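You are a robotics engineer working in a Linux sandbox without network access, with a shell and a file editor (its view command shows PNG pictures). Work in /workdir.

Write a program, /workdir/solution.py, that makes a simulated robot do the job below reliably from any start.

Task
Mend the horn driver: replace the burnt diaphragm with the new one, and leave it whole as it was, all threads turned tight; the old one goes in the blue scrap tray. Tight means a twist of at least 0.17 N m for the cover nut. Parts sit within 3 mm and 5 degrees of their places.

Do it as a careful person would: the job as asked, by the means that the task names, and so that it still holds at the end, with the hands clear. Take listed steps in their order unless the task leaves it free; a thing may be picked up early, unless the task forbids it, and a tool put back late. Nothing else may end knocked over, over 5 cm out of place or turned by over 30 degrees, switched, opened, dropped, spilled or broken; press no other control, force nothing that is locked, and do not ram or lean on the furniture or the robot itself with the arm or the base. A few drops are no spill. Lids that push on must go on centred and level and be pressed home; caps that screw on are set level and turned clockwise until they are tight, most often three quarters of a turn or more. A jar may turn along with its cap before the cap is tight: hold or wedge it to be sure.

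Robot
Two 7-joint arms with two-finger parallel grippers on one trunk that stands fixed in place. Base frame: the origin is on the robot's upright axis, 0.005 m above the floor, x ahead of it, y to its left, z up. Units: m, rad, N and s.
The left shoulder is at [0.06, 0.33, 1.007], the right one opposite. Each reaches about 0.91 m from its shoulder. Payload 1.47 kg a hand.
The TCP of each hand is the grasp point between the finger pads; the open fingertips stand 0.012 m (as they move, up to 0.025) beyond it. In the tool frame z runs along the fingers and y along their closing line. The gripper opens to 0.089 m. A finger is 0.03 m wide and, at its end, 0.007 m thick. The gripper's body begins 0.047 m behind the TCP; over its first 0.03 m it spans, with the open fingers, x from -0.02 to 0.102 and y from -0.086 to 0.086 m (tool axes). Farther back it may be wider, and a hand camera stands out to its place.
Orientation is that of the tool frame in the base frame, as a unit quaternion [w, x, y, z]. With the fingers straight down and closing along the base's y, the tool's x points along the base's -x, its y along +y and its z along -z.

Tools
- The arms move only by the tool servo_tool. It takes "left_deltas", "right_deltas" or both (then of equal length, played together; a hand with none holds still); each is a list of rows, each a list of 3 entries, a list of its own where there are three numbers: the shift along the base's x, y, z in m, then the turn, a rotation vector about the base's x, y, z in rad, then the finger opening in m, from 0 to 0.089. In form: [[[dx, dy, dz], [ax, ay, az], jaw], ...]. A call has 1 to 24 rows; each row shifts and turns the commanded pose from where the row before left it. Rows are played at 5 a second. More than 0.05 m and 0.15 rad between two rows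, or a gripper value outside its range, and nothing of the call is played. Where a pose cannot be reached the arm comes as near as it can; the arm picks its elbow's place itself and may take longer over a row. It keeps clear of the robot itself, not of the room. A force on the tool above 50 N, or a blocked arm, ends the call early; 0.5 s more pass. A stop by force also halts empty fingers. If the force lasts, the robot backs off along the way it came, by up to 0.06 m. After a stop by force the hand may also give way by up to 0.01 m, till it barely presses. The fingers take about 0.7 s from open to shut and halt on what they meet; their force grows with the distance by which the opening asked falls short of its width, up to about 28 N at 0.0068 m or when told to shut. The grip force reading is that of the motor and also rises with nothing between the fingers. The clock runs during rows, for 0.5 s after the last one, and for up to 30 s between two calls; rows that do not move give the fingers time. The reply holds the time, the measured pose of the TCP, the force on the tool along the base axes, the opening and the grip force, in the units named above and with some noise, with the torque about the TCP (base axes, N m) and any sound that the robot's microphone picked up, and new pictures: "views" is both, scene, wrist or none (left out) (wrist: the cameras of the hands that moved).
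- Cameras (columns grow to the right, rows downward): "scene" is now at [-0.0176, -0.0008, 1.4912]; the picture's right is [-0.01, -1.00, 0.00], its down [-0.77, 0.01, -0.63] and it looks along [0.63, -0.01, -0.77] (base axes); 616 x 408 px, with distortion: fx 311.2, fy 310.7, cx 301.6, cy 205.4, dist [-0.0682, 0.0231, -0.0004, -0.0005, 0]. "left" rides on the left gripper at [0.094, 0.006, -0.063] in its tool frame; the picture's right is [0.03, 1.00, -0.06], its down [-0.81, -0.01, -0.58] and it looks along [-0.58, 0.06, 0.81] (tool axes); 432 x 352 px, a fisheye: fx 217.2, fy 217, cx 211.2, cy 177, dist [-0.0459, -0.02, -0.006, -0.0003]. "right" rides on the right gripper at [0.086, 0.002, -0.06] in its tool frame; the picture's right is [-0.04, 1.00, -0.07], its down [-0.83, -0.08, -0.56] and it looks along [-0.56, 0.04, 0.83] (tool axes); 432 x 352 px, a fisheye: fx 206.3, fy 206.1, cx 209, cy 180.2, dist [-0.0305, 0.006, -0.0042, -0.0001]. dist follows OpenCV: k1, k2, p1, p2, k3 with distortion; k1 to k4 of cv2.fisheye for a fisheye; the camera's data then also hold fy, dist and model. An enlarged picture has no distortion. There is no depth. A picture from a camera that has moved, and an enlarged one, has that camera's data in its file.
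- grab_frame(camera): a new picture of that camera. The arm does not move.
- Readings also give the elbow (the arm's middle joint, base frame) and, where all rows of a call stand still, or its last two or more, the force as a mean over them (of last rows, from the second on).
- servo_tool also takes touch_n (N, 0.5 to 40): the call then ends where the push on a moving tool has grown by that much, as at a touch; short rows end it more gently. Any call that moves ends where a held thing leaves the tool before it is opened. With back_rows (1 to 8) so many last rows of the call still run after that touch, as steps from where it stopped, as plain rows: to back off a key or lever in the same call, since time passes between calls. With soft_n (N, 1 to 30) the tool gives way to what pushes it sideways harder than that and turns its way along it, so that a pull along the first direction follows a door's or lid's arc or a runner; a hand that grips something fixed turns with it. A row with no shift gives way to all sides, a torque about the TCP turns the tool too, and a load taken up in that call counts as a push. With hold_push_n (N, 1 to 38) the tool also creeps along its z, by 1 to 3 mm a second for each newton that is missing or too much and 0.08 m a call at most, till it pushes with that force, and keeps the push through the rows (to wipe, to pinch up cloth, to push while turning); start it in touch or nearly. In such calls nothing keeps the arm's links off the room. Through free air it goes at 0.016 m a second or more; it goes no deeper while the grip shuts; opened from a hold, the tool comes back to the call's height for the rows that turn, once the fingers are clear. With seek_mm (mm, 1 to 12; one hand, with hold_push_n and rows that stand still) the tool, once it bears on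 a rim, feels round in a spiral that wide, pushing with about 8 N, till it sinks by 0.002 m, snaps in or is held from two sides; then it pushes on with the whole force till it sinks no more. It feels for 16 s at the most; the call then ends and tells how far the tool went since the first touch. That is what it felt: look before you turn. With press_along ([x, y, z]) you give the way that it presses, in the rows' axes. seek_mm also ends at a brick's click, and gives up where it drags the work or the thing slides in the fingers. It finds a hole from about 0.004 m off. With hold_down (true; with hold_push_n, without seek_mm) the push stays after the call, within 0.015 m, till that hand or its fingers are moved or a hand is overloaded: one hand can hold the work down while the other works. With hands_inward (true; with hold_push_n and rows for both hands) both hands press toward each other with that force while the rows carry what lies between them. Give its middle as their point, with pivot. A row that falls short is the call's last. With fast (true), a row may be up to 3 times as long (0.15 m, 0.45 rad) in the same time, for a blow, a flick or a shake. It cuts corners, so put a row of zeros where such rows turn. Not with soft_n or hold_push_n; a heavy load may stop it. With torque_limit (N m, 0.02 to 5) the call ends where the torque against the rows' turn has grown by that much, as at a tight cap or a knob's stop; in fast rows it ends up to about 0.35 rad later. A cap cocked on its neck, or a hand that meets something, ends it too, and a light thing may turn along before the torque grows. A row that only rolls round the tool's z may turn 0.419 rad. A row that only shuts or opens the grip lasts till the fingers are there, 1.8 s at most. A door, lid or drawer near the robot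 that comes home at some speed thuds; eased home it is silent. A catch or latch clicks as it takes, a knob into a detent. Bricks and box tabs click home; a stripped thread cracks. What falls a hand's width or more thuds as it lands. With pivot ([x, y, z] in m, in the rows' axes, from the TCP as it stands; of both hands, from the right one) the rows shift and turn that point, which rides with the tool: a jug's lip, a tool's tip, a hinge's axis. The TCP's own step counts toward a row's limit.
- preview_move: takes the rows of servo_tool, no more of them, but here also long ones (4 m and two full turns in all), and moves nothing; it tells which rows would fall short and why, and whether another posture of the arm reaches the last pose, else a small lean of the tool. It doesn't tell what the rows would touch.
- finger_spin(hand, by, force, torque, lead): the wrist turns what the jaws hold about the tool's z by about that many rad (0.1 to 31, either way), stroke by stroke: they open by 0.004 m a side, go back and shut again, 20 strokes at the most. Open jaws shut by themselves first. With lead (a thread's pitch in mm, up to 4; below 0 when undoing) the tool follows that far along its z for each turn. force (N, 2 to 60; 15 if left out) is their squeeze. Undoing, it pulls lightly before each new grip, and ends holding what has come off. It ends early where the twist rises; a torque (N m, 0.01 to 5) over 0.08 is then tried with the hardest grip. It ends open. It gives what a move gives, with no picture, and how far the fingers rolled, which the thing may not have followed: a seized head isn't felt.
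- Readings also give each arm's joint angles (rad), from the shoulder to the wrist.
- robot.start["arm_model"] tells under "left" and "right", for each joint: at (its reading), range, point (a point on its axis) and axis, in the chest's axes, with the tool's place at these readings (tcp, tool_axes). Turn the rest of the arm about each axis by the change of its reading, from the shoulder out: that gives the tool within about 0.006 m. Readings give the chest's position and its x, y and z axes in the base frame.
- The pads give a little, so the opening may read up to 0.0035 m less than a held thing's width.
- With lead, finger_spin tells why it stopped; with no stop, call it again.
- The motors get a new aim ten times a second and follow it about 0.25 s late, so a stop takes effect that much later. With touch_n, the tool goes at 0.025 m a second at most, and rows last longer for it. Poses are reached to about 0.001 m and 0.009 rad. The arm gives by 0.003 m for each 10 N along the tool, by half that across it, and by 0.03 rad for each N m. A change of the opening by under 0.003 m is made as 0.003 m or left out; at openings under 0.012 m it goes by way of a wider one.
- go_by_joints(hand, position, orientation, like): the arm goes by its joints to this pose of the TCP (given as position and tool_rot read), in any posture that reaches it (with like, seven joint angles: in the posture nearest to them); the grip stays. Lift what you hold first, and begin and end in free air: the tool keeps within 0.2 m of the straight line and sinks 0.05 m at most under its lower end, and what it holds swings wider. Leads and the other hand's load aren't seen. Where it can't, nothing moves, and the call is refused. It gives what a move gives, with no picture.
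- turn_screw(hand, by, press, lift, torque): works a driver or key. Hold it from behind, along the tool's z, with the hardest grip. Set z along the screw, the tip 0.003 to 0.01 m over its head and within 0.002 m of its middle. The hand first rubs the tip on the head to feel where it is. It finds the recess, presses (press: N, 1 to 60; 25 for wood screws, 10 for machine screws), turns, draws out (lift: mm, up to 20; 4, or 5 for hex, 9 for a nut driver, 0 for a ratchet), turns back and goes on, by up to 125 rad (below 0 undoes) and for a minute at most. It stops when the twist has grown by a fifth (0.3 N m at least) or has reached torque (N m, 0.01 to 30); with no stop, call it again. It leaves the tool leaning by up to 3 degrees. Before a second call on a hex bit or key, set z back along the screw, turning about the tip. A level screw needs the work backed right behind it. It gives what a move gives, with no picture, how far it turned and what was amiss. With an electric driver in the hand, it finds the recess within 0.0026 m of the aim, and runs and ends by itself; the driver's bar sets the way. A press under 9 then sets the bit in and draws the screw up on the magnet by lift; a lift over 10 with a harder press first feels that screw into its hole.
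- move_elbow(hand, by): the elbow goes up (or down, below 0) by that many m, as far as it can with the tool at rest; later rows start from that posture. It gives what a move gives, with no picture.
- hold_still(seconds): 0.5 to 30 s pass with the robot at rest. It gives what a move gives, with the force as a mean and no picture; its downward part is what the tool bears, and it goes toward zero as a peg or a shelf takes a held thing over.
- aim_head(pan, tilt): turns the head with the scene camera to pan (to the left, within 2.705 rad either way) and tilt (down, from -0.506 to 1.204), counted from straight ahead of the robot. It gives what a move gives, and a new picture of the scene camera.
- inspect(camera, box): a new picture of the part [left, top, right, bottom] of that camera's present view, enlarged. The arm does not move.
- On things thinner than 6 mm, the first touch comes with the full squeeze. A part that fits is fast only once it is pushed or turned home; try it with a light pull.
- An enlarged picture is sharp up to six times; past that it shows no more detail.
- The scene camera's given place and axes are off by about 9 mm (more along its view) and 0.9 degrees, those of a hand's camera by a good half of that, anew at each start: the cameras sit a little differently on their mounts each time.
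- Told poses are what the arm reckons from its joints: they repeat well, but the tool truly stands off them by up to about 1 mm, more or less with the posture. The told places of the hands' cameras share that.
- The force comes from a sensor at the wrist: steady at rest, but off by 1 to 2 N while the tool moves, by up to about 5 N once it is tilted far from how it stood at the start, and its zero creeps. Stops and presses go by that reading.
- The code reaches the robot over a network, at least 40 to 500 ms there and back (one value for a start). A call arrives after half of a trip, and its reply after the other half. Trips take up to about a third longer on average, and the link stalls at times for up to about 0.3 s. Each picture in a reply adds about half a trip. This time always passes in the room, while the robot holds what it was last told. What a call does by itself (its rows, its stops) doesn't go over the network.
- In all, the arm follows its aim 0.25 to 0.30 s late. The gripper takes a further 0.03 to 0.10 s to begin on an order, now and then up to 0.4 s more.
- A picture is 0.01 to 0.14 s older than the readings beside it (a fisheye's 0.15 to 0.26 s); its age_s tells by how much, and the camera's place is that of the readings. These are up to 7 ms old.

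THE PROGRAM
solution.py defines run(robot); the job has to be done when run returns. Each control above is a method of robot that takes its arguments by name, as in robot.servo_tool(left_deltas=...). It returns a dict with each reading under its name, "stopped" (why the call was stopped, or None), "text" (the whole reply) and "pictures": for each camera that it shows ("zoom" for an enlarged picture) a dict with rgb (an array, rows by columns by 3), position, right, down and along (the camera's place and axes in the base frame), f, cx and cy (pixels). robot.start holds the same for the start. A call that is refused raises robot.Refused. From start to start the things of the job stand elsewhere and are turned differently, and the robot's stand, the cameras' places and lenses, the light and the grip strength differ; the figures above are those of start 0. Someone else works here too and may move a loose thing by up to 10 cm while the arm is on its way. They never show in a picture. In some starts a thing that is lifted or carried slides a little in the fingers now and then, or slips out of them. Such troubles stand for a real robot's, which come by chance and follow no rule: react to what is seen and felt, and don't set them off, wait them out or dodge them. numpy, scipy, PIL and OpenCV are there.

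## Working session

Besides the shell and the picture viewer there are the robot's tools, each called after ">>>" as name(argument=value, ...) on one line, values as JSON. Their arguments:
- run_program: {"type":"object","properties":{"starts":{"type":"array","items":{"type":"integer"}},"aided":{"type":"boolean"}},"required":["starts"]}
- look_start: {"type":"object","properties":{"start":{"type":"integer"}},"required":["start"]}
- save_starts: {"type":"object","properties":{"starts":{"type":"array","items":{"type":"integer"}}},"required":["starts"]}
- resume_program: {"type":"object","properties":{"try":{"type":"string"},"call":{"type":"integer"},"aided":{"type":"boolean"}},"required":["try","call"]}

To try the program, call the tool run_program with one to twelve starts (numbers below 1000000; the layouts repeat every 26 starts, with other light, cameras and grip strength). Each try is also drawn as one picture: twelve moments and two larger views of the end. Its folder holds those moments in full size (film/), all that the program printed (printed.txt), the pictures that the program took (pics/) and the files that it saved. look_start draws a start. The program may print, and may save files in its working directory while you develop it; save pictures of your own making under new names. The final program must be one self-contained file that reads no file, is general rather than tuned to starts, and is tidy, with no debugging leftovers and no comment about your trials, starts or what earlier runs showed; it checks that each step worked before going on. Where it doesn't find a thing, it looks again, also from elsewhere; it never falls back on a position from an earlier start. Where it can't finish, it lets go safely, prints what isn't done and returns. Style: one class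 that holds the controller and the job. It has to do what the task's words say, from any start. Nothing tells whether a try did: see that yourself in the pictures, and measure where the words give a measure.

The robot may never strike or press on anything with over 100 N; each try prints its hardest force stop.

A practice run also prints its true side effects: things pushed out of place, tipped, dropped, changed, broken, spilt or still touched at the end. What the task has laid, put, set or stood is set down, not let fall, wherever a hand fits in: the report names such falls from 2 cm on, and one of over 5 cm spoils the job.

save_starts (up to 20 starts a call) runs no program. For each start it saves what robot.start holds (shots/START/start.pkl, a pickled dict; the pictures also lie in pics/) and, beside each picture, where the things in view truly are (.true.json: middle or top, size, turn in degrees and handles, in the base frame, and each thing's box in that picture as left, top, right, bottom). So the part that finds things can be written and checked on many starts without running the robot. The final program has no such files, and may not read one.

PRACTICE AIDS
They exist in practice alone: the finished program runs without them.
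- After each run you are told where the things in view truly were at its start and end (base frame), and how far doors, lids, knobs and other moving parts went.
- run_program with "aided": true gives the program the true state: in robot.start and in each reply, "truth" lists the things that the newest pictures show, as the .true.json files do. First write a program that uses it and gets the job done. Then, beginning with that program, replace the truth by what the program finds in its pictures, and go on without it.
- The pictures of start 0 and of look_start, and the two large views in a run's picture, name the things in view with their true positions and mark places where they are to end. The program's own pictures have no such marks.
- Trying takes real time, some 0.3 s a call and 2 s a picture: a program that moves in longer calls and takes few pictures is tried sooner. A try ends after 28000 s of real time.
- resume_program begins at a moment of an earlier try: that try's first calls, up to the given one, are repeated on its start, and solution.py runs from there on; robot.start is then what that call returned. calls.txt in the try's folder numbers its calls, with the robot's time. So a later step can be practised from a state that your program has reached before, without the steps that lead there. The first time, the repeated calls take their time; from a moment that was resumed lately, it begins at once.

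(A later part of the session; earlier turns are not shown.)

```bash
cd /workdir; cat > base.py <<'E'
import numpy as np, cv2, pickle, json
from scipy.spatial.transform import Rotation as Rot

def down(yaw=0.0, pitch=0.0):
    """fingers down, yaw about z; pitch>0 swings the fingers toward the camera side"""
    return Rot.from_rotvec([0,0,yaw])*Rot.from_rotvec([0,np.pi+pitch,0])

class C:
    def __init__(s, robot):
        s.r=robot; s.last=robot.start; s.jaw={h:robot.start[h+'_width'] for h in('left','right')}; s.n=0
        s.truth=robot.start.get('truth')
    def call(s,name,quiet=False,**k):
        o=getattr(s.r,name)(**k)
        if 'left_position' in o or 'right_position' in o: s.last={**s.last,**o}
        if o.get('truth'): s.truth=o['truth']
        if not quiet: print('>>',name,{a:b for a,b in k.items() if 'deltas' not in a},'\n',o['text'])
        return o
    def pos(s,h): return np.array(s.last[h+'_position'])
    def rot(s,h):
        w,x,y,z=s.last[h+'_tool_rot']; return Rot.from_quat([x,y,z,w])
    def brief(s,h,tag=''):
        L=s.last
        print(tag,'t',L['clock'],'p',L[h+'_position'],'F',L[h+'_contact_force'],'M',L[h+'_moment'],'w',L[h+'_width'],'g',L[h+'_gripper_force'],'q',L[h+'_joint angles'],'stop',L['stopped'])
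    def move(s,h,p=None,R=None,jaw=None,step=0.04,turn=0.14,still=0,**k):
        p0,R0=s.pos(h),s.rot(h)
        p=p0 if p is None else np.array(p,float); R=R0 if R is None else R
        if jaw is not None: s.jaw[h]=jaw
        d=p-p0; a=(R*R0.inv()).as_rotvec()
        n=max(1,int(np.ceil(max(np.linalg.norm(d)/step,np.linalg.norm(a)/turn))))
        rows=[[list(d/n),list(a/n),min(0.089,s.jaw[h])]]*n+[[[0,0,0],[0,0,0],min(0.089,s.jaw[h])]]*still
        for i in range(0,len(rows),24):
            o=s.call('servo_tool',quiet=True,**{h+'_deltas':rows[i:i+24]},**k)
            if o['stopped']: break
        s.brief(h,'move %s'%np.round(p,4))
        return o
    def save(s,pic,name):
        s.n+=1
        pickle.dump(dict(pic=pic,truth=s.truth,last={k:v for k,v in s.last.items() if k not in('pictures','arm_model')}),open(f'p{s.n:02d}_{name}.pkl','wb'))
    def grab(s,cam,name=''):
        o=s.call('grab_frame',quiet=True,camera=cam); p=o['pictures'][cam]; s.save(p,cam+name); return p
    def zoom(s,cam,pic,P,size,name=''):
        uv=project(pic,np.array([P]))[0]; r=size/2/np.linalg.norm(np.array(P)-pic['position'])*pic['f']
        H,W=pic['rgb'].shape[:2]
        box=[int(max(0,uv[0]-r)),int(max(0,uv[1]-r)),int(min(W,uv[0]+r)),int(min(H,uv[1]+r))]
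        o=s.call('inspect',camera=cam,box=box); p=o['pictures']['zoom']; s.save(p,'zoom'+name)
        print({a:(b if a!='rgb' else b.shape) for a,b in p.items()})
        return p
    def thing(s,name,i=0):
        return [t for t in s.truth if t['name']==name and 'centre' in t][i]

def project(pic,P):
    A=np.array([pic['right'],pic['down'],pic['along']])
    q=(np.asarray(P,float)-pic['position'])@A.T
    x,y=q[...,0]/q[...,2],q[...,1]/q[...,2]
    d=pic.get('dist')
    if d is not None and pic.get('model')=='fisheye':
        r=np.hypot(q[...,0],q[...,1])+1e-12; t=np.arctan2(r,q[...,2])
        td=t*(1+d[0]*t**2+d[1]*t**4+d[2]*t**6+d[3]*t**8); x,y=q[...,0]/r*td,q[...,1]/r*td
    elif d is not None:
        r2=x*x+y*y; k=1+d[0]*r2+d[1]*r2**2+d[4]*r2**3
        x,y=x*k+2*d[2]*x*y+d[3]*(r2+2*x*x),y*k+d[2]*(r2+2*y*y)+2*d[3]*x*y
    return np.stack([pic['cx']+pic['f']*x,pic['cy']+pic.get('fy',pic['f'])*y],-1)
E
cat base.py > solution.py; cat >> solution.py <<'E'
def run(robot):
    c=C(robot)
    print(robot.start.keys()); print(c.truth)
    m=np.array(c.thing('throat cover')['centre']); d=np.array(c.thing('new diaphragm')['centre'])
    sc=robot.start['pictures']['scene']
    c.zoom('scene',sc,m,0.2); c.zoom('scene',sc,d,0.12)
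    h='left'
    c.move(h,m+[0,0,0.09],down())
    p=c.grab(h); c.zoom(h,p,m,0.16)
    c.move(h,m+[0.0,0,0.08],down(0,0.6))
    p=c.grab(h); c.zoom(h,p,m,0.16)
    n=np.array(c.thing('cover nut',2)['centre']); c.zoom(h,p,n,0.05)
    c.move(h,m+[-0.09,0,0.06],down(0,-0.4))
    p=c.grab(h); c.zoom(h,p,m+[0,0,-0.02],0.16)
    c.zoom(h,p,n,0.06)
    c.move('right',[0.38,-0.3,1.1])
    c.move(h,m+[0,0,0.1],down())
    c.move(h,d+[0,0,0.16],down())
    c.move(h,d+[0,0,0.05],down())
    p=c.grab(h); c.zoom(h,p,d,0.07)
    c.move(h,d+[0,0,0.06],down(0,0.6))
    p=c.grab(h); c.zoom(h,p,d,0.07)
    c.move(h,d+[-0.05,0,0.06],down(0,-0.4))
    p=c.grab(h); c.zoom(h,p,d,0.07)
E
```

```text
(no output)
```

>>> run_program(starts=[0], aided=true)

```text
start 0: the program ran to its end; ended at 15 s after 25 calls; force stops 0; side effects: none; picture: runs/003_start0/film.png
truly, at the start (base frame, m): horn driver magnet middle [0.604, 0.22, 0.794], turned -137.0 degrees; new diaphragm middle [0.635, 0.013, 0.762], turned -174.0 degrees; throat cover middle [0.603, 0.22, 0.827], turned -137.0 degrees; cover nut middle [0.639, 0.182, 0.829], turned -137.0 degrees; cover nut middle [0.619, 0.269, 0.829], turned -137.0 degrees; cover nut middle [0.553, 0.208, 0.829], turned -34.0 degrees; blue scrap tray top [0.648, -0.153, 0.759], turned -106.0 degrees; spirit bottle cap middle [0.812, 0.396, 0.885], turned -111.0 degrees; cleaning spirit bottle middle [0.812, 0.396, 0.822], turned -111.0 degrees; steel dish middle [0.753, 0.267, 0.771], turned -36.0 degrees; blue scrap tray middle [0.648, -0.153, 0.767], turned -106.0 degrees
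truly, at the end (base frame, m): horn driver magnet middle [0.604, 0.22, 0.794], turned -137.0 degrees; new diaphragm middle [0.635, 0.013, 0.762], turned -174.0 degrees; spacer ring middle [0.604, 0.22, 0.811], turned -137.0 degrees; throat cover middle [0.603, 0.22, 0.827], turned -137.0 degrees; cover nut middle [0.639, 0.182, 0.829], turned -137.0 degrees; cover nut middle [0.619, 0.269, 0.829], turned -137.0 degrees; cover nut middle [0.553, 0.208, 0.829], turned -34.0 degrees; burnt diaphragm middle [0.604, 0.22, 0.806], turned -137.0 degrees; blue scrap tray top [0.648, -0.153, 0.759], turned -106.0 degrees; brown capacitor middle [0.739, -0.031, 0.772], turned -43.0 degrees; blue scrap tray middle [0.648, -0.153, 0.767], turned -106.0 degrees; black capacitor middle [0.766, -0.069, 0.767], turned -87.0 degrees; insulating tape middle [0.798, 0.071, 0.764], turned 113.0 degrees; green capacitor middle [0.746, -0.147, 0.765], turned -128.0 degrees; blue memory stick middle [0.767, 0.157, 0.759], turned -18.0 degrees; green nine-volt battery middle [0.781, -0.189, 0.779], turned -34.0 degrees
truly, parts that move: supply volts knob turns from -135 (shut) to 135 (open) degrees: -135 at the start, -135 to -135 on the way, -135 at the end; supply power switch turns from -11 (shut) to 11 (open) degrees: -11 at the start, -11 to -11 on the way, -11 at the end
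'left', 'box': [138, 151, 213, 227]} 
 5.34 times; it has an f, cx and cy of its own
{'position': array([0.4023, 0.2253, 0.9102]), 'right': array([-0.0487,  0.9981,  0.0392]), 'down': array([ 0.5234, -0.0079,  0.8521]), 'along': array([ 0.8507,  0.0621, -0.522 ]), 'f': 1159.1, 'cx': 419.9, 'cy': 145.8, 'age_s': 0.213, 'rgb': (432, 432, 3)}
move [ 0.38 -0.3   1.1 ] t 8.8 p [0.3787, -0.2998, 1.0995] F [0.1, 0.0, -0.1] M [0.01, 0.0, -0.01] w 0.0889 g 0.1 q [0.586, -0.572, -0.349, 2.145, -0.183, 1.539, -2.843] stop None
move [0.603 0.22  0.927] t 10.0 p [0.6031, 0.2192, 0.9262] F [0.1, 0.3, 0.1] M [-0.05, -0.01, 0.0] w 0.0889 g 0.1 q [-1.906, -0.993, 1.618, 1.679, 0.995, 1.475, 2.738] stop None
move [0.635 0.013 0.922] t 11.9 p [0.6307, 0.0414, 0.9223] F [0.3, -0.1, 0.1] M [0.02, 0.04, 0.0] w 0.0889 g 0.1 q [-1.997, -1.464, 1.246, 1.208, 1.581, 1.904, 3.061] stop None
move [0.635 0.013 0.812] t 12.7 p [0.6301, 0.0359, 0.9025] F [-0.2, 0.0, -0.2] M [0.01, -0.04, 0.01] w 0.0889 g 0.0 q [-1.963, -1.433, 1.347, 1.23, 1.515, 1.822, 3.058] stop None
>> inspect {'camera': 'left', 'box': [137, 106, 204, 173]} 
 5.82 times; it has an f, cx and cy of its own
{'position': array([0.5362, 0.042 , 0.9656]), 'right': array([-0.0212,  0.9982,  0.0544]), 'down': array([ 0.8097, -0.0147,  0.5866]), 'along': array([ 0.5864,  0.0566, -0.808 ]), 'f': 1264.3, 'cx': 473.5, 'cy': 454.7, 'age_s': 0.223, 'rgb': (432, 432, 3)}
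move [0.635 0.013 0.822] t 13.6 p [0.6298, 0.0354, 0.9026] F [0.1, -0.1, 0.1] M [0.02, 0.01, 0.0] w 0.0889 g 0.2 q [-1.979, -1.454, 1.316, 1.215, 1.548, 1.854, 3.063] stop None
>> inspect {'camera': 'left', 'box': [137, 107, 203, 174]} 
 5.85 times; it has an f, cx and cy of its own
{'position': array([0.5366, 0.042 , 0.966 ]), 'right': array([-0.0212,  0.9983,  0.0551]), 'down': array([ 0.8154, -0.0146,  0.5787]), 'along': array([ 0.5785,  0.0572, -0.8137]), 'f': 1271.5, 'cx': 477.4, 'cy': 449.1, 'age_s': 0.217, 'rgb': (432, 432, 3)}
move [0.585 0.013 0.822] t 15.0 p [0.585, 0.0132, 0.8221] F [0.0, 0.2, 0.2] M [-0.02, 0.0, 0.0] w 0.0889 g 0.1 q [-1.435, -1.712, 1.443, 1.857, 1.726, 1.332, 3.004] stop None
>> inspect {'camera': 'left', 'box': [148, 151, 232, 235]} 
 4.86 times; it has an f, cx and cy of its own
{'position': array([0.4742, 0.0193, 0.8431]), 'right': array([-0.048 ,  0.9982,  0.0375]), 'down': array([ 0.5182, -0.0072,  0.8552]), 'along': array([ 0.8539,  0.0605, -0.5169]), 'f': 1054.9, 'cx': 327.2, 'cy': 131.3, 'age_s': 0.229, 'rgb': (432, 432, 3)}
```

```bash
cd /workdir; ls -R runs/003_start0; cat runs/003_start0/calls.txt | cut -c1-150; grep -v "^{" runs/003_start0/printed.txt | cut -c1-260; cat > mont.py <<'E'
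import sys,cv2,numpy as np
def mont(files,out='m.png',cols=4,size=None):
    ims=[cv2.imread(f) if isinstance(f,str) else f for f in files]
    if size: ims=[cv2.resize(i,None,fx=size/max(i.shape[:2]),fy=size/max(i.shape[:2]),interpolation=cv2.INTER_CUBIC) for i in ims]
    H=max(i.shape[0] for i in ims);W=max(i.shape[1] for i in ims)
    rows=(len(ims)+cols-1)//cols
    M=np.zeros((rows*H,min(cols,len(ims))*W,3),np.uint8)
    for k,i in enumerate(ims):
        if i.ndim==2: i=cv2.cvtColor(i,cv2.COLOR_GRAY2BGR)
        M[k//cols*H:k//cols*H+i.shape[0],k%cols*W:k%cols*W+i.shape[1]]=i
        if isinstance(files[k],str): cv2.putText(M,files[k].split('/')[-1],(k%cols*W+3,k//cols*H+12),0,0.4,(0,255,255),1)
    cv2.imwrite(out,M)
if __name__=='__main__':
    mont(sys.argv[3:],cols=int(sys.argv[1]),size=int(sys.argv[2]) or None)
E
python3 mont.py 4 0 runs/003_start0/pics/*zoom*.png
```

```text
runs/003_start0:
calls.txt
film
film.png
p01_zoom.pkl
p02_zoom.pkl
p03_left.pkl
p04_zoom.pkl
p05_left.pkl
p06_zoom.pkl
p07_zoom.pkl
p08_left.pkl
p09_zoom.pkl
p10_zoom.pkl
p11_left.pkl
p12_zoom.pkl
p13_left.pkl
p14_zoom.pkl
p15_left.pkl
p16_zoom.pkl
pics
printed.txt
solution.py

runs/003_start0/film:
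00_0s.png
01_0s.png
02_7s.png
03_7s.png
04_7s.png
05_7s.png
06_12s.png
07_12s.png
08_12s.png
09_12s.png
10_15s.png
11_15s.png

runs/003_start0/pics:
000_left.json
000_left.png
000_right.json
000_right.png
000_scene.json
000_scene.png
001_zoom.json
001_zoom.png
002_zoom.json
002_zoom.png
004_left.json
004_left.png
005_zoom.json
005_zoom.png
007_left.json
007_left.png
008_zoom.json
008_zoom.png
009_zoom.json
009_zoom.png
012_left.json
012_left.png
013_zoom.json
013_zoom.png
014_zoom.json
014_zoom.png
020_left.json
020_left.png
021_zoom.json
021_zoom.png
023_left.json
023_left.png
024_zoom.json
024_zoom.png
026_left.json
026_left.png
027_zoom.json
027_zoom.png
1 0.1 s inspect
2 0.1 s inspect
3 2.4 s servo_tool
4 2.5 s grab_frame
5 2.6 s inspect
6 4.3 s servo_tool
7 4.4 s grab_frame
8 4.5 s inspect
9 4.6 s inspect
10 6.8 s servo_tool
11 6.9 s grab_frame
12 7.0 s inspect
13 7.0 s inspect
14 8.8 s servo_tool
15 10.0 s servo_tool
16 11.9 s servo_tool
17 12.7 s servo_tool
18 12.7 s grab_frame
19 12.8 s inspect
20 13.6 s servo_tool
21 13.7 s grab_frame
22 13.7 s inspect
23 15.0 s servo_tool
24 15.1 s grab_frame
25 15.2 s inspect
dict_keys(['stopped', 'text', 'clock', 'left_position', 'left_tool_rot', 'left_contact_force', 'left_moment', 'left_width', 'left_gripper_force', 'left_joint angles', 'left_elbow', 'right_position', 'right_tool_rot', 'right_contact_force', 'right_moment', 'rig
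[{'name': 'horn driver magnet', 'centre': [0.604, 0.22, 0.794], 'size': [0.126, 0.126, 0.077], 'yaw': -137.0, 'tilt': 0, 'foot_top_z': [0.755, 0.832]}, {'name': 'new diaphragm', 'centre': [0.635, 0.013, 0.762], 'size': [0.052, 0.052, 0.014], 'yaw': -174.0, 'ti
>> inspect {'camera': 'scene', 'box': [190, 152, 257, 218]} 
 6.15 times; it has an f, cx and cy of its own
>> inspect {'camera': 'scene', 'box': [276, 172, 314, 210]} 
 10.78 times; it has an f, cx and cy of its own
move [0.603 0.22  0.917] t 2.4 p [0.6038, 0.2208, 0.9152] F [0.2, 0.2, 0.5] M [0.0, 0.02, -0.01] w 0.0889 g 0.1 q [-2.019, -0.644, 1.979, 1.733, 0.63, 1.201, 2.93] stop None
>> inspect {'camera': 'left', 'box': [92, 64, 287, 259]} 
 1.73 times; it has an f, cx and cy of its own
move [0.603 0.22  0.907] t 4.3 p [0.6019, 0.2198, 0.9082] F [0.1, 0.2, 0.1] M [-0.01, -0.01, 0.0] w 0.0889 g 0.0 q [-2.7, -1.194, 2.073, 0.595, 0.906, 2.22, 3.056] stop None
>> inspect {'camera': 'left', 'box': [100, 130, 283, 312]} 
 1.76 times; it has an f, cx and cy of its own
>> inspect {'camera': 'left', 'box': [148, 134, 206, 193]} 
 7.00 times; it has an f, cx and cy of its own
move [0.513 0.22  0.887] t 6.8 p [0.5128, 0.22, 0.8886] F [0.0, -0.1, 0.0] M [0.01, 0.0, 0.01] w 0.0889 g 0.0 q [-1.255, -1.091, 1.419, 2.423, 1.374, 0.969, 2.525] stop None
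>> inspect {'camera': 'left', 'box': [115, 116, 269, 270]} 
 2.42 times; it has an f, cx and cy of its own
>> inspect {'camera': 'left', 'box': [138, 151, 213, 227]} 
 5.34 times; it has an f, cx and cy of its own
move [ 0.38 -0.3   1.1 ] t 8.8 p [0.3787, -0.2998, 1.0995] F [0.1, 0.0, -0.1] M [0.01, 0.0, -0.01] w 0.0889 g 0.1 q [0.586, -0.572, -0.349, 2.145, -0.183, 1.539, -2.843] stop None
move [0.603 0.22  0.927] t 10.0 p [0.6031, 0.2192, 0.9262] F [0.1, 0.3, 0.1] M [-0.05, -0.01, 0.0] w 0.0889 g 0.1 q [-1.906, -0.993, 1.618, 1.679, 0.995, 1.475, 2.738] stop None
move [0.635 0.013 0.922] t 11.9 p [0.6307, 0.0414, 0.9223] F [0.3, -0.1, 0.1] M [0.02, 0.04, 0.0] w 0.0889 g 0.1 q [-1.997, -1.464, 1.246, 1.208, 1.581, 1.904, 3.061] stop None
move [0.635 0.013 0.812] t 12.7 p [0.6301, 0.0359, 0.9025] F [-0.2, 0.0, -0.2] M [0.01, -0.04, 0.01] w 0.0889 g 0.0 q [-1.963, -1.433, 1.347, 1.23, 1.515, 1.822, 3.058] stop None
>> inspect {'camera': 'left', 'box': [137, 106, 204, 173]} 
 5.82 times; it has an f, cx and cy of its own
move [0.635 0.013 0.822] t 13.6 p [0.6298, 0.0354, 0.9026] F [0.1, -0.1, 0.1] M [0.02, 0.01, 0.0] w 0.0889 g 0.2 q [-1.979, -1.454, 1.316, 1.215, 1.548, 1.854, 3.063] stop None
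>> inspect {'camera': 'left', 'box': [137, 107, 203, 174]} 
 5.85 times; it has an f, cx and cy of its own
move [0.585 0.013 0.822] t 15.0 p [0.585, 0.0132, 0.8221] F [0.0, 0.2, 0.2] M [-0.02, 0.0, 0.0] w 0.0889 g 0.1 q [-1.435, -1.712, 1.443, 1.857, 1.726, 1.332, 3.004] stop None
>> inspect {'camera': 'left', 'box': [148, 151, 232, 235]} 
 4.86 times; it has an f, cx and cy of its own
```

View /workdir/m.png

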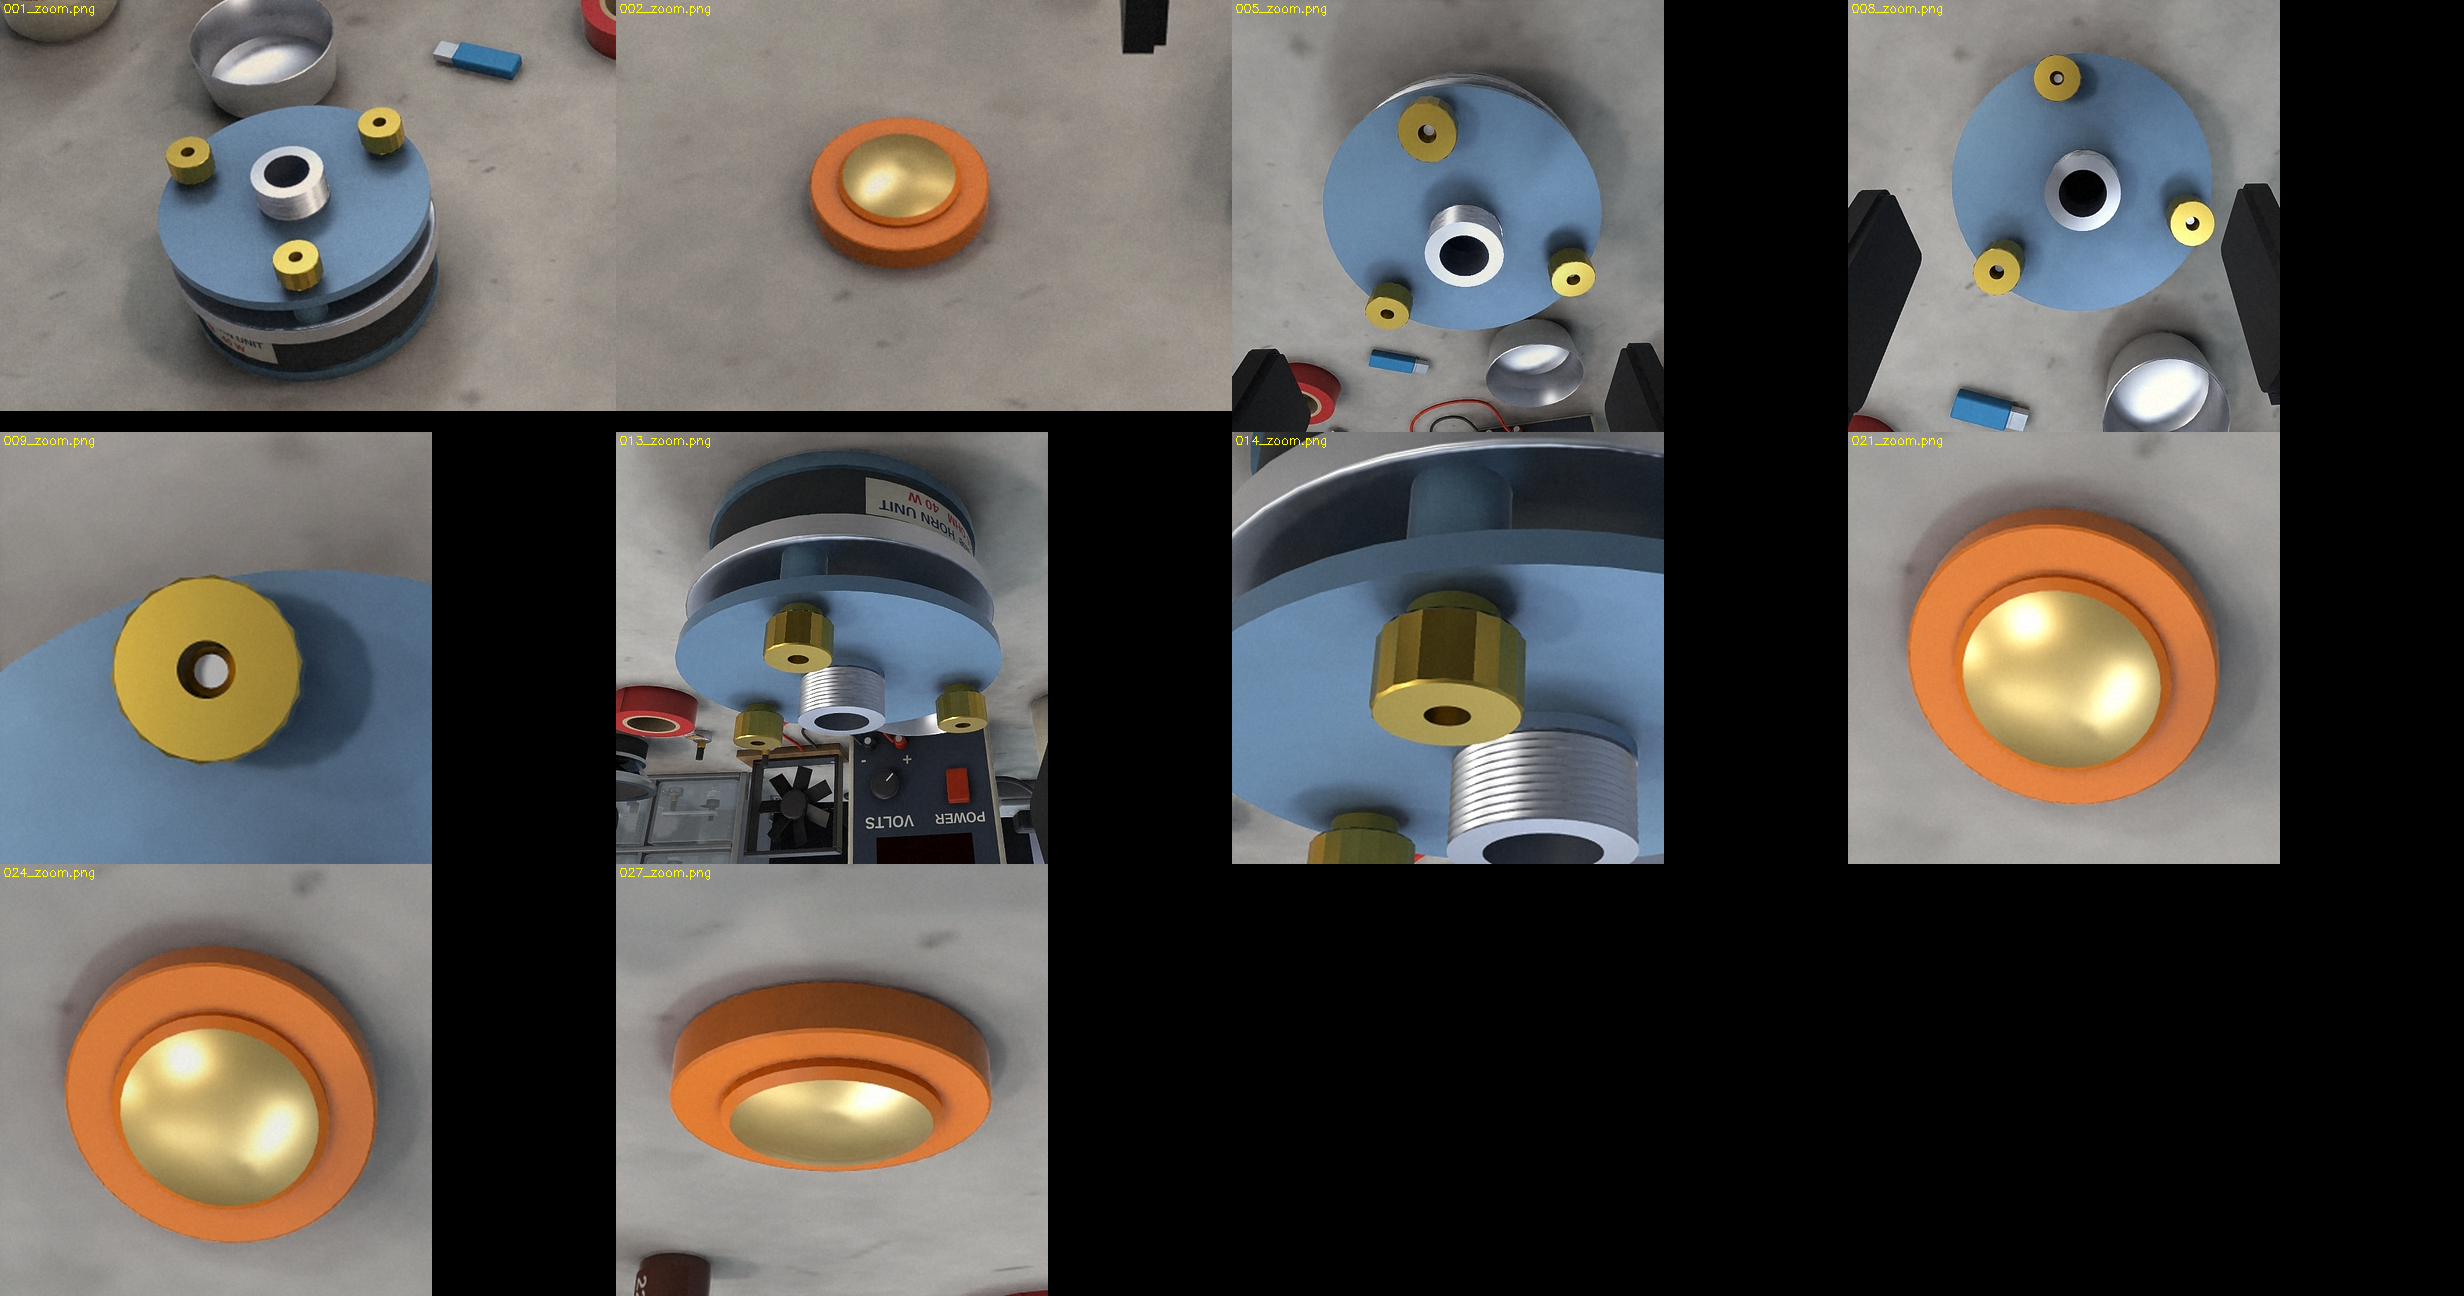

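```bash
cd /workdir; cat > kin.py <<'E'
import numpy as np
from scipy.spatial.transform import Rotation as Rot
from scipy.optimize import least_squares
class Arm:
    def __init__(s,start,h):
        m=start['arm_model'][h]
        s.at=np.array(m['at']); s.range=np.array(m['range']); s.point=np.array(m['point']); s.axis=np.array(m['axis'])
        s.axis/=np.linalg.norm(s.axis,axis=1)[:,None]
        s.tcp=np.array(m['tcp']); s.tool=np.array(m['tool_axes']).T
        s.cp=np.array(start['chest position']); s.cR=np.array(start['chest axes']).T
        s.shoulder=s.cp+s.cR@s.point[0]
    def fk(s,q):
        R=np.eye(3);t=np.zeros(3)
        Ms=Rot.from_rotvec(s.axis*(np.asarray(q)-s.at)[:,None]).as_matrix()
        for M,p in zip(Ms,s.point):
            t=t+R@(p-M@p); R=R@M
        return s.cp+s.cR@(R@s.tcp+t), s.cR@R@s.tool
    def ik(s,p,R):
        d=np.asarray(p)-s.shoulder; a=np.arctan2(d[1],d[0]); sg=np.sign(s.axis[0][2])
        x=R.as_matrix()[:,0]; roll=(np.arctan2(x[1],x[0])-a+np.pi)%(2*np.pi)-np.pi
        q0=np.array([sg*a,0.5,0,1.4,0,1.3,np.clip(-sg*roll,-3,3)])
        def f(q):
            P,M=s.fk(q)
            return np.r_[(P-p)*10,(Rot.from_matrix(M)*R.inv()).as_rotvec(),0.01*q[2]]
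        r=least_squares(f,q0,bounds=s.range.T)
        return r.x,np.linalg.norm(r.fun[:6])
E
cat > t.py <<'E'
from kin import *; from base import down
import pickle
np.set_printoptions(precision=3,suppress=True)
st=pickle.load(open('shots/0/start.pkl','rb'))
for h in ['left','right']:
    A=Arm(st,h)
    s1=pickle.load(open('shots/1/start.pkl','rb'))
    print(A.fk(s1[h+'_joint angles']),s1[h+'_position'])
    for r in [0.55,0.65,0.7,0.71,0.72,0.73]:
      for yaw in [1.57,-1.57]:
        print(r,yaw,A.ik(A.shoulder*[1,1,0]+[r,0,0.84],down(yaw)))
E
python3 t.py
```

```text
(array([0.352, 0.301, 1.096]), array([[-1.   ,  0.   , -0.001],
       [ 0.   ,  1.   , -0.001],
       [ 0.001, -0.001, -1.   ]])) [0.3519, 0.3011, 1.096]
0.55 1.57 (array([-0.001,  0.412, -0.   ,  1.879,  0.   ,  0.85 , -1.572]), np.float64(7.915317527604366e-13))
0.55 -1.57 (array([-0.001,  0.412, -0.   ,  1.88 ,  0.   ,  0.85 ,  1.572]), np.float64(3.242980227297651e-13))
0.65 1.57 (array([-0.001,  0.746,  0.   ,  1.337,  0.   ,  1.06 , -1.572]), np.float64(3.000868138163009e-15))
0.65 -1.57 (array([-0.   ,  0.745,  0.   ,  1.337,  0.   ,  1.059,  1.572]), np.float64(2.4961773327525652e-15))
0.7 1.57 (array([-0.001,  0.997,  0.   ,  0.897,  0.   ,  1.248, -1.572]), np.float64(6.897133072017489e-15))
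0.7 -1.57 (array([-0.   ,  0.996, -0.   ,  0.898,  0.   ,  1.247,  1.572]), np.float64(2.5143657023462168e-11))
0.71 1.57 (array([-0.001,  1.078, -0.   ,  0.751,  0.   ,  1.312, -1.572]), np.float64(3.190312145692621e-11))
0.71 -1.57 (array([-0.   ,  1.078,  0.   ,  0.752,  0.   ,  1.312,  1.572]), np.float64(1.309548466575219e-12))
0.72 1.57 (array([-0.001,  1.27 ,  0.   ,  0.4  ,  0.   ,  1.471, -1.572]), np.float64(5.70914802370291e-05))
0.72 -1.57 (array([-0.   ,  1.258,  0.   ,  0.423,  0.   ,  1.461,  1.572]), np.float64(3.4603813677984697e-12))
0.73 1.57 (array([-0.001,  1.275,  0.001,  0.4  , -0.001,  1.433, -1.572]), np.float64(0.036509820080628856))
0.73 -1.57 (array([-0.001,  1.275,  0.001,  0.4  , -0.001,  1.433,  1.572]), np.float64(0.03629037478079977))
(array([ 0.39 , -0.03 ,  1.057]), array([[-1.   ,  0.002,  0.   ],
       [ 0.002,  1.   ,  0.   ],
       [-0.   ,  0.   , -1.   ]])) [0.3905, -0.0292, 1.057]
0.55 1.57 (array([ 0.001,  0.412,  0.   ,  1.879, -0.   ,  0.85 ,  1.572]), np.float64(1.2204482936071778e-12))
0.55 -1.57 (array([ 0.   ,  0.412,  0.   ,  1.879, -0.   ,  0.85 , -1.572]), np.float64(1.6542967716429819e-12))
0.65 1.57 (array([ 0.001,  0.745, -0.   ,  1.336,  0.   ,  1.06 ,  1.572]), np.float64(1.0007603154715614e-09))
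0.65 -1.57 (array([ 0.   ,  0.745, -0.   ,  1.336,  0.   ,  1.06 , -1.572]), np.float64(1.6964921348756661e-15))
0.7 1.57 (array([ 0.   ,  0.997, -0.   ,  0.897,  0.   ,  1.248,  1.572]), np.float64(1.0696627936850866e-12))
0.7 -1.57 (array([ 0.   ,  0.997, -0.   ,  0.896,  0.   ,  1.248, -1.572]), np.float64(1.231474274070374e-13))
0.71 1.57 (array([ 0.   ,  1.079, -0.   ,  0.75 ,  0.   ,  1.313,  1.572]), np.float64(5.19798045873822e-11))
0.71 -1.57 (array([ 0.   ,  1.079, -0.   ,  0.75 ,  0.   ,  1.313, -1.572]), np.float64(6.733365375100387e-10))
0.72 1.57 (array([ 0.001,  1.27 , -0.   ,  0.4  ,  0.   ,  1.471,  1.572]), np.float64(0.0002773106758931861))
0.72 -1.57 (array([ 0.   ,  1.27 , -0.   ,  0.4  ,  0.   ,  1.471, -1.572]), np.float64(0.00034808151359837035))
0.73 1.57 (array([ 0.002,  1.275, -0.005,  0.4  ,  0.005,  1.433,  1.571]), np.float64(0.03671316366212234))
0.73 -1.57 (array([ 0.001,  1.275, -0.005,  0.4  ,  0.005,  1.433, -1.573]), np.float64(0.036784706015553524))
```

```bash
cd /workdir; cat >> base.py <<'E'

def goj(c,h,p,R):
    A=Arm(ARM if 'arm_model' not in c.r.start else c.r.start,h); q,e=A.ik(np.array(p,float),R)
    x,y,z,w=R.as_quat()
    o=c.call('go_by_joints',quiet=True,hand=h,position=[float(v) for v in p],orientation=[w,x,y,z],like=[float(v) for v in q])
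    c.brief(h,'goj'); return o
E
cat kin.py base.py > solution.py; cat >> solution.py <<'E'
def run(robot):
    c=C(robot)
    m=np.array(c.thing('throat cover')['centre']); d=np.array(c.thing('new diaphragm')['centre'])
    nuts=[np.array(c.thing('cover nut',i)['centre']) for i in range(3)]
    h='left'
    c.move('right',[0.38,-0.35,1.1])
    R=down(-np.pi/2)
    goj(c,h,[0.58,0.38,0.98],R)
    for jaw in [0.089,0.07,0.052,0.033,0.021,0.0]:
        c.move(h,[0.58,0.38,0.79],R,jaw=jaw,still=4)
        o=c.move(h,[0.58,0.38,0.76],R,touch_n=2,step=0.002)
        print(o['text'])
    c.move(h,[0.58,0.38,0.9],R,jaw=0.035)
    n=nuts[2]
    c.move(h,n+[0,0,0.06],R)
    c.move(h,n+[0,0,0.02],R)
    c.move(h,n+[0,0,0.02],R)
    p=c.grab(h)
    c.move(h,jaw=0.017,still=3)
    p=c.grab(h); c.zoom(h,p,n,0.07)
    sc=c.grab('scene'); c.zoom('scene',sc,n,0.15)
    c.call('finger_spin',hand=h,by=-6.0,lead=-1.0,torque=0.6)
    print([t for t in c.truth if 'nut' in t['name']])
    p=c.grab(h); c.zoom(h,p,n,0.07)
    print([t for t in c.truth if 'nut' in t['name']])
    c.call('finger_spin',hand=h,by=-25.0,lead=-1.0)
    p=c.grab(h); c.zoom(h,p,n,0.07)
    print([t for t in c.truth if 'nut' in t['name']])
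E
```

```text
(no output)
```

>>> run_program(starts=[0], aided=true)

```text
start 0: the program ran to its end; ended at 138 s after 30 calls; force stops 0; side effects: none; picture: runs/004_start0/film.png
truly, at the start (base frame, m): horn driver magnet middle [0.604, 0.22, 0.794], turned -137.0 degrees; new diaphragm middle [0.635, 0.013, 0.762], turned -174.0 degrees; throat cover middle [0.603, 0.22, 0.827], turned -137.0 degrees; cover nut middle [0.639, 0.182, 0.829], turned -137.0 degrees; cover nut middle [0.619, 0.269, 0.829], turned -137.0 degrees; cover nut middle [0.553, 0.208, 0.829], turned -34.0 degrees; blue scrap tray top [0.648, -0.153, 0.759], turned -106.0 degrees; spirit bottle cap middle [0.812, 0.396, 0.885], turned -111.0 degrees; cleaning spirit bottle middle [0.812, 0.396, 0.822], turned -111.0 degrees; steel dish middle [0.753, 0.267, 0.771], turned -36.0 degrees; blue scrap tray middle [0.648, -0.153, 0.767], turned -106.0 degrees
truly, at the end (base frame, m): horn driver magnet middle [0.603, 0.22, 0.794], turned -137.0 degrees; new diaphragm middle [0.635, 0.013, 0.762], turned -174.0 degrees; throat cover middle [0.603, 0.22, 0.827], turned -137.0 degrees; cover nut middle [0.639, 0.182, 0.829], turned -137.0 degrees; cover nut middle [0.619, 0.269, 0.829], turned -137.0 degrees; cover nut middle [0.553, 0.208, 0.832], turned -149.0 degrees; blue scrap tray top [0.648, -0.153, 0.759], turned -106.0 degrees; steel dish middle [0.753, 0.267, 0.771], turned -36.0 degrees; blue memory stick middle [0.767, 0.157, 0.759], turned -18.0 degrees; insulating tape middle [0.798, 0.071, 0.764], turned 113.0 degrees; supply volts knob middle [0.855, 0.246, 0.808], turned to -135.0 degrees (shut -135.0, open 135.0); brown capacitor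 middle [0.739, -0.031, 0.772], turned -43.0 degrees; red fan lead middle [0.856, 0.192, 0.758]; supply power switch middle [0.853, 0.306, 0.811], turned to -11.0 degrees (shut -11.0, open 11.0); spirit bottle cap middle [0.812, 0.396, 0.885], turned -111.0 degrees; cleaning spirit bottle middle [0.812, 0.396, 0.822], turned -111.0 degrees
truly, parts that move: supply power switch turns from -11 (shut) to 11 (open) degrees: -11 at the start, -11 to -11 on the way, -11 at the end; supply volts knob turns from -135 (shut) to 135 (open) degrees: -135 at the start, -135 to -135 on the way, -135 at the end
spect {'camera': 'left', 'box': [127, 163, 248, 284]} 
 3.03 times; it has an f, cx and cy of its own
{'position': array([0.5849, 0.2963, 0.9125]), 'right': array([ 0.9662, -0.2516,  0.0565]), 'down': array([-0.2361, -0.7751,  0.586 ]), 'along': array([-0.1036, -0.5796, -0.8083]), 'f': 658.3, 'cx': 305.3, 'cy': 44.9, 'age_s': 0.235, 'rgb': (432, 432, 3)}
[{'name': 'cover nut', 'centre': [0.639, 0.182, 0.829], 'size': [0.021, 0.021, 0.016], 'yaw': -137.0, 'tilt': 0, 'foot_top_z': [0.82, 0.837]}, {'name': 'cover nut', 'centre': [0.619, 0.269, 0.829], 'size': [0.021, 0.021, 0.016], 'yaw': -137.0, 'tilt': 0, 'foot_top_z': [0.82, 0.837]}, {'name': 'cover nut', 'centre': [0.553, 0.208, 0.83], 'size': [0.021, 0.021, 0.016], 'yaw': -49.0, 'tilt': 0, 'foot_top_z': [0.822, 0.838]}]
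>> finger_spin {'hand': 'left', 'by': -25.0, 'lead': -1.0} 
 clock: 137.3
left_position: [0.5531, 0.2073, 0.8523]
left_tool_rot: [0.003, 0.312, 0.95, 0.004]
left_contact_force: [0.0, 0.2, -0.2]
left_mean force: [0.15, 0.07, -0.23]
left_moment: [-0.02, 0.0, 0.0]
left_width: 0.0315
left_gripper_force: 0.0
left_joint angles: [0.436, 0.271, -0.199, 2.058, 0.065, 0.813, 2.705]
left_elbow: [0.18, 0.285, 1.276]
right_position: [0.3798, -0.3492, 1.1002]
right_tool_rot: [0.0, 0.002, 1.0, 0.001]
right_contact_force: [-0.2, -0.9, -0.1]
right_mean force: [-0.28, -0.85, 0.05]
right_moment: [0.13, -0.02, -0.01]
right_width: 0.0889
right_gripper_force: 0.1
right_joint angles: [0.555, -0.597, -0.426, 2.14, -0.234, 1.557, -2.941]
right_elbow: [-0.0349, -0.4141, 1.276]
chest position: [-0.0, -0.0001, 1.0071]
chest axes: [[1.0, 0.0, 0.0], [0.0, 1.0, 0.0], [0.0, 0.0, 1.0]]
head pan, tilt: [-0.01, 0.885]
fingers rolled: -16.93
strokes: 6
>> inspect {'camera': 'left', 'box': [128, 160, 248, 280]} 
 3.09 times; it has an f, cx and cy of its own
{'position': array([0.4809, 0.2671, 0.9149]), 'right': array([0.5677, 0.8208, 0.0637]), 'down': array([ 0.6447, -0.4914,  0.5855]), 'along': array([ 0.5119, -0.2914, -0.8081]), 'f': 672.1, 'cx': 304.2, 'cy': 55.8, 'age_s': 0.231, 'rgb': (432, 432, 3)}
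[{'name': 'cover nut', 'centre': [0.639, 0.182, 0.829], 'size': [0.021, 0.021, 0.016], 'yaw': -137.0, 'tilt': 0, 'foot_top_z': [0.82, 0.837]}, {'name': 'cover nut', 'centre': [0.619, 0.269, 0.829], 'size': [0.021, 0.021, 0.016], 'yaw': -137.0, 'tilt': 0, 'foot_top_z': [0.82, 0.837]}, {'name': 'cover nut', 'centre': [0.553, 0.208, 0.832], 'size': [0.021, 0.021, 0.016], 'yaw': -149.0, 'tilt': 0, 'foot_top_z': [0.824, 0.84]}]
```

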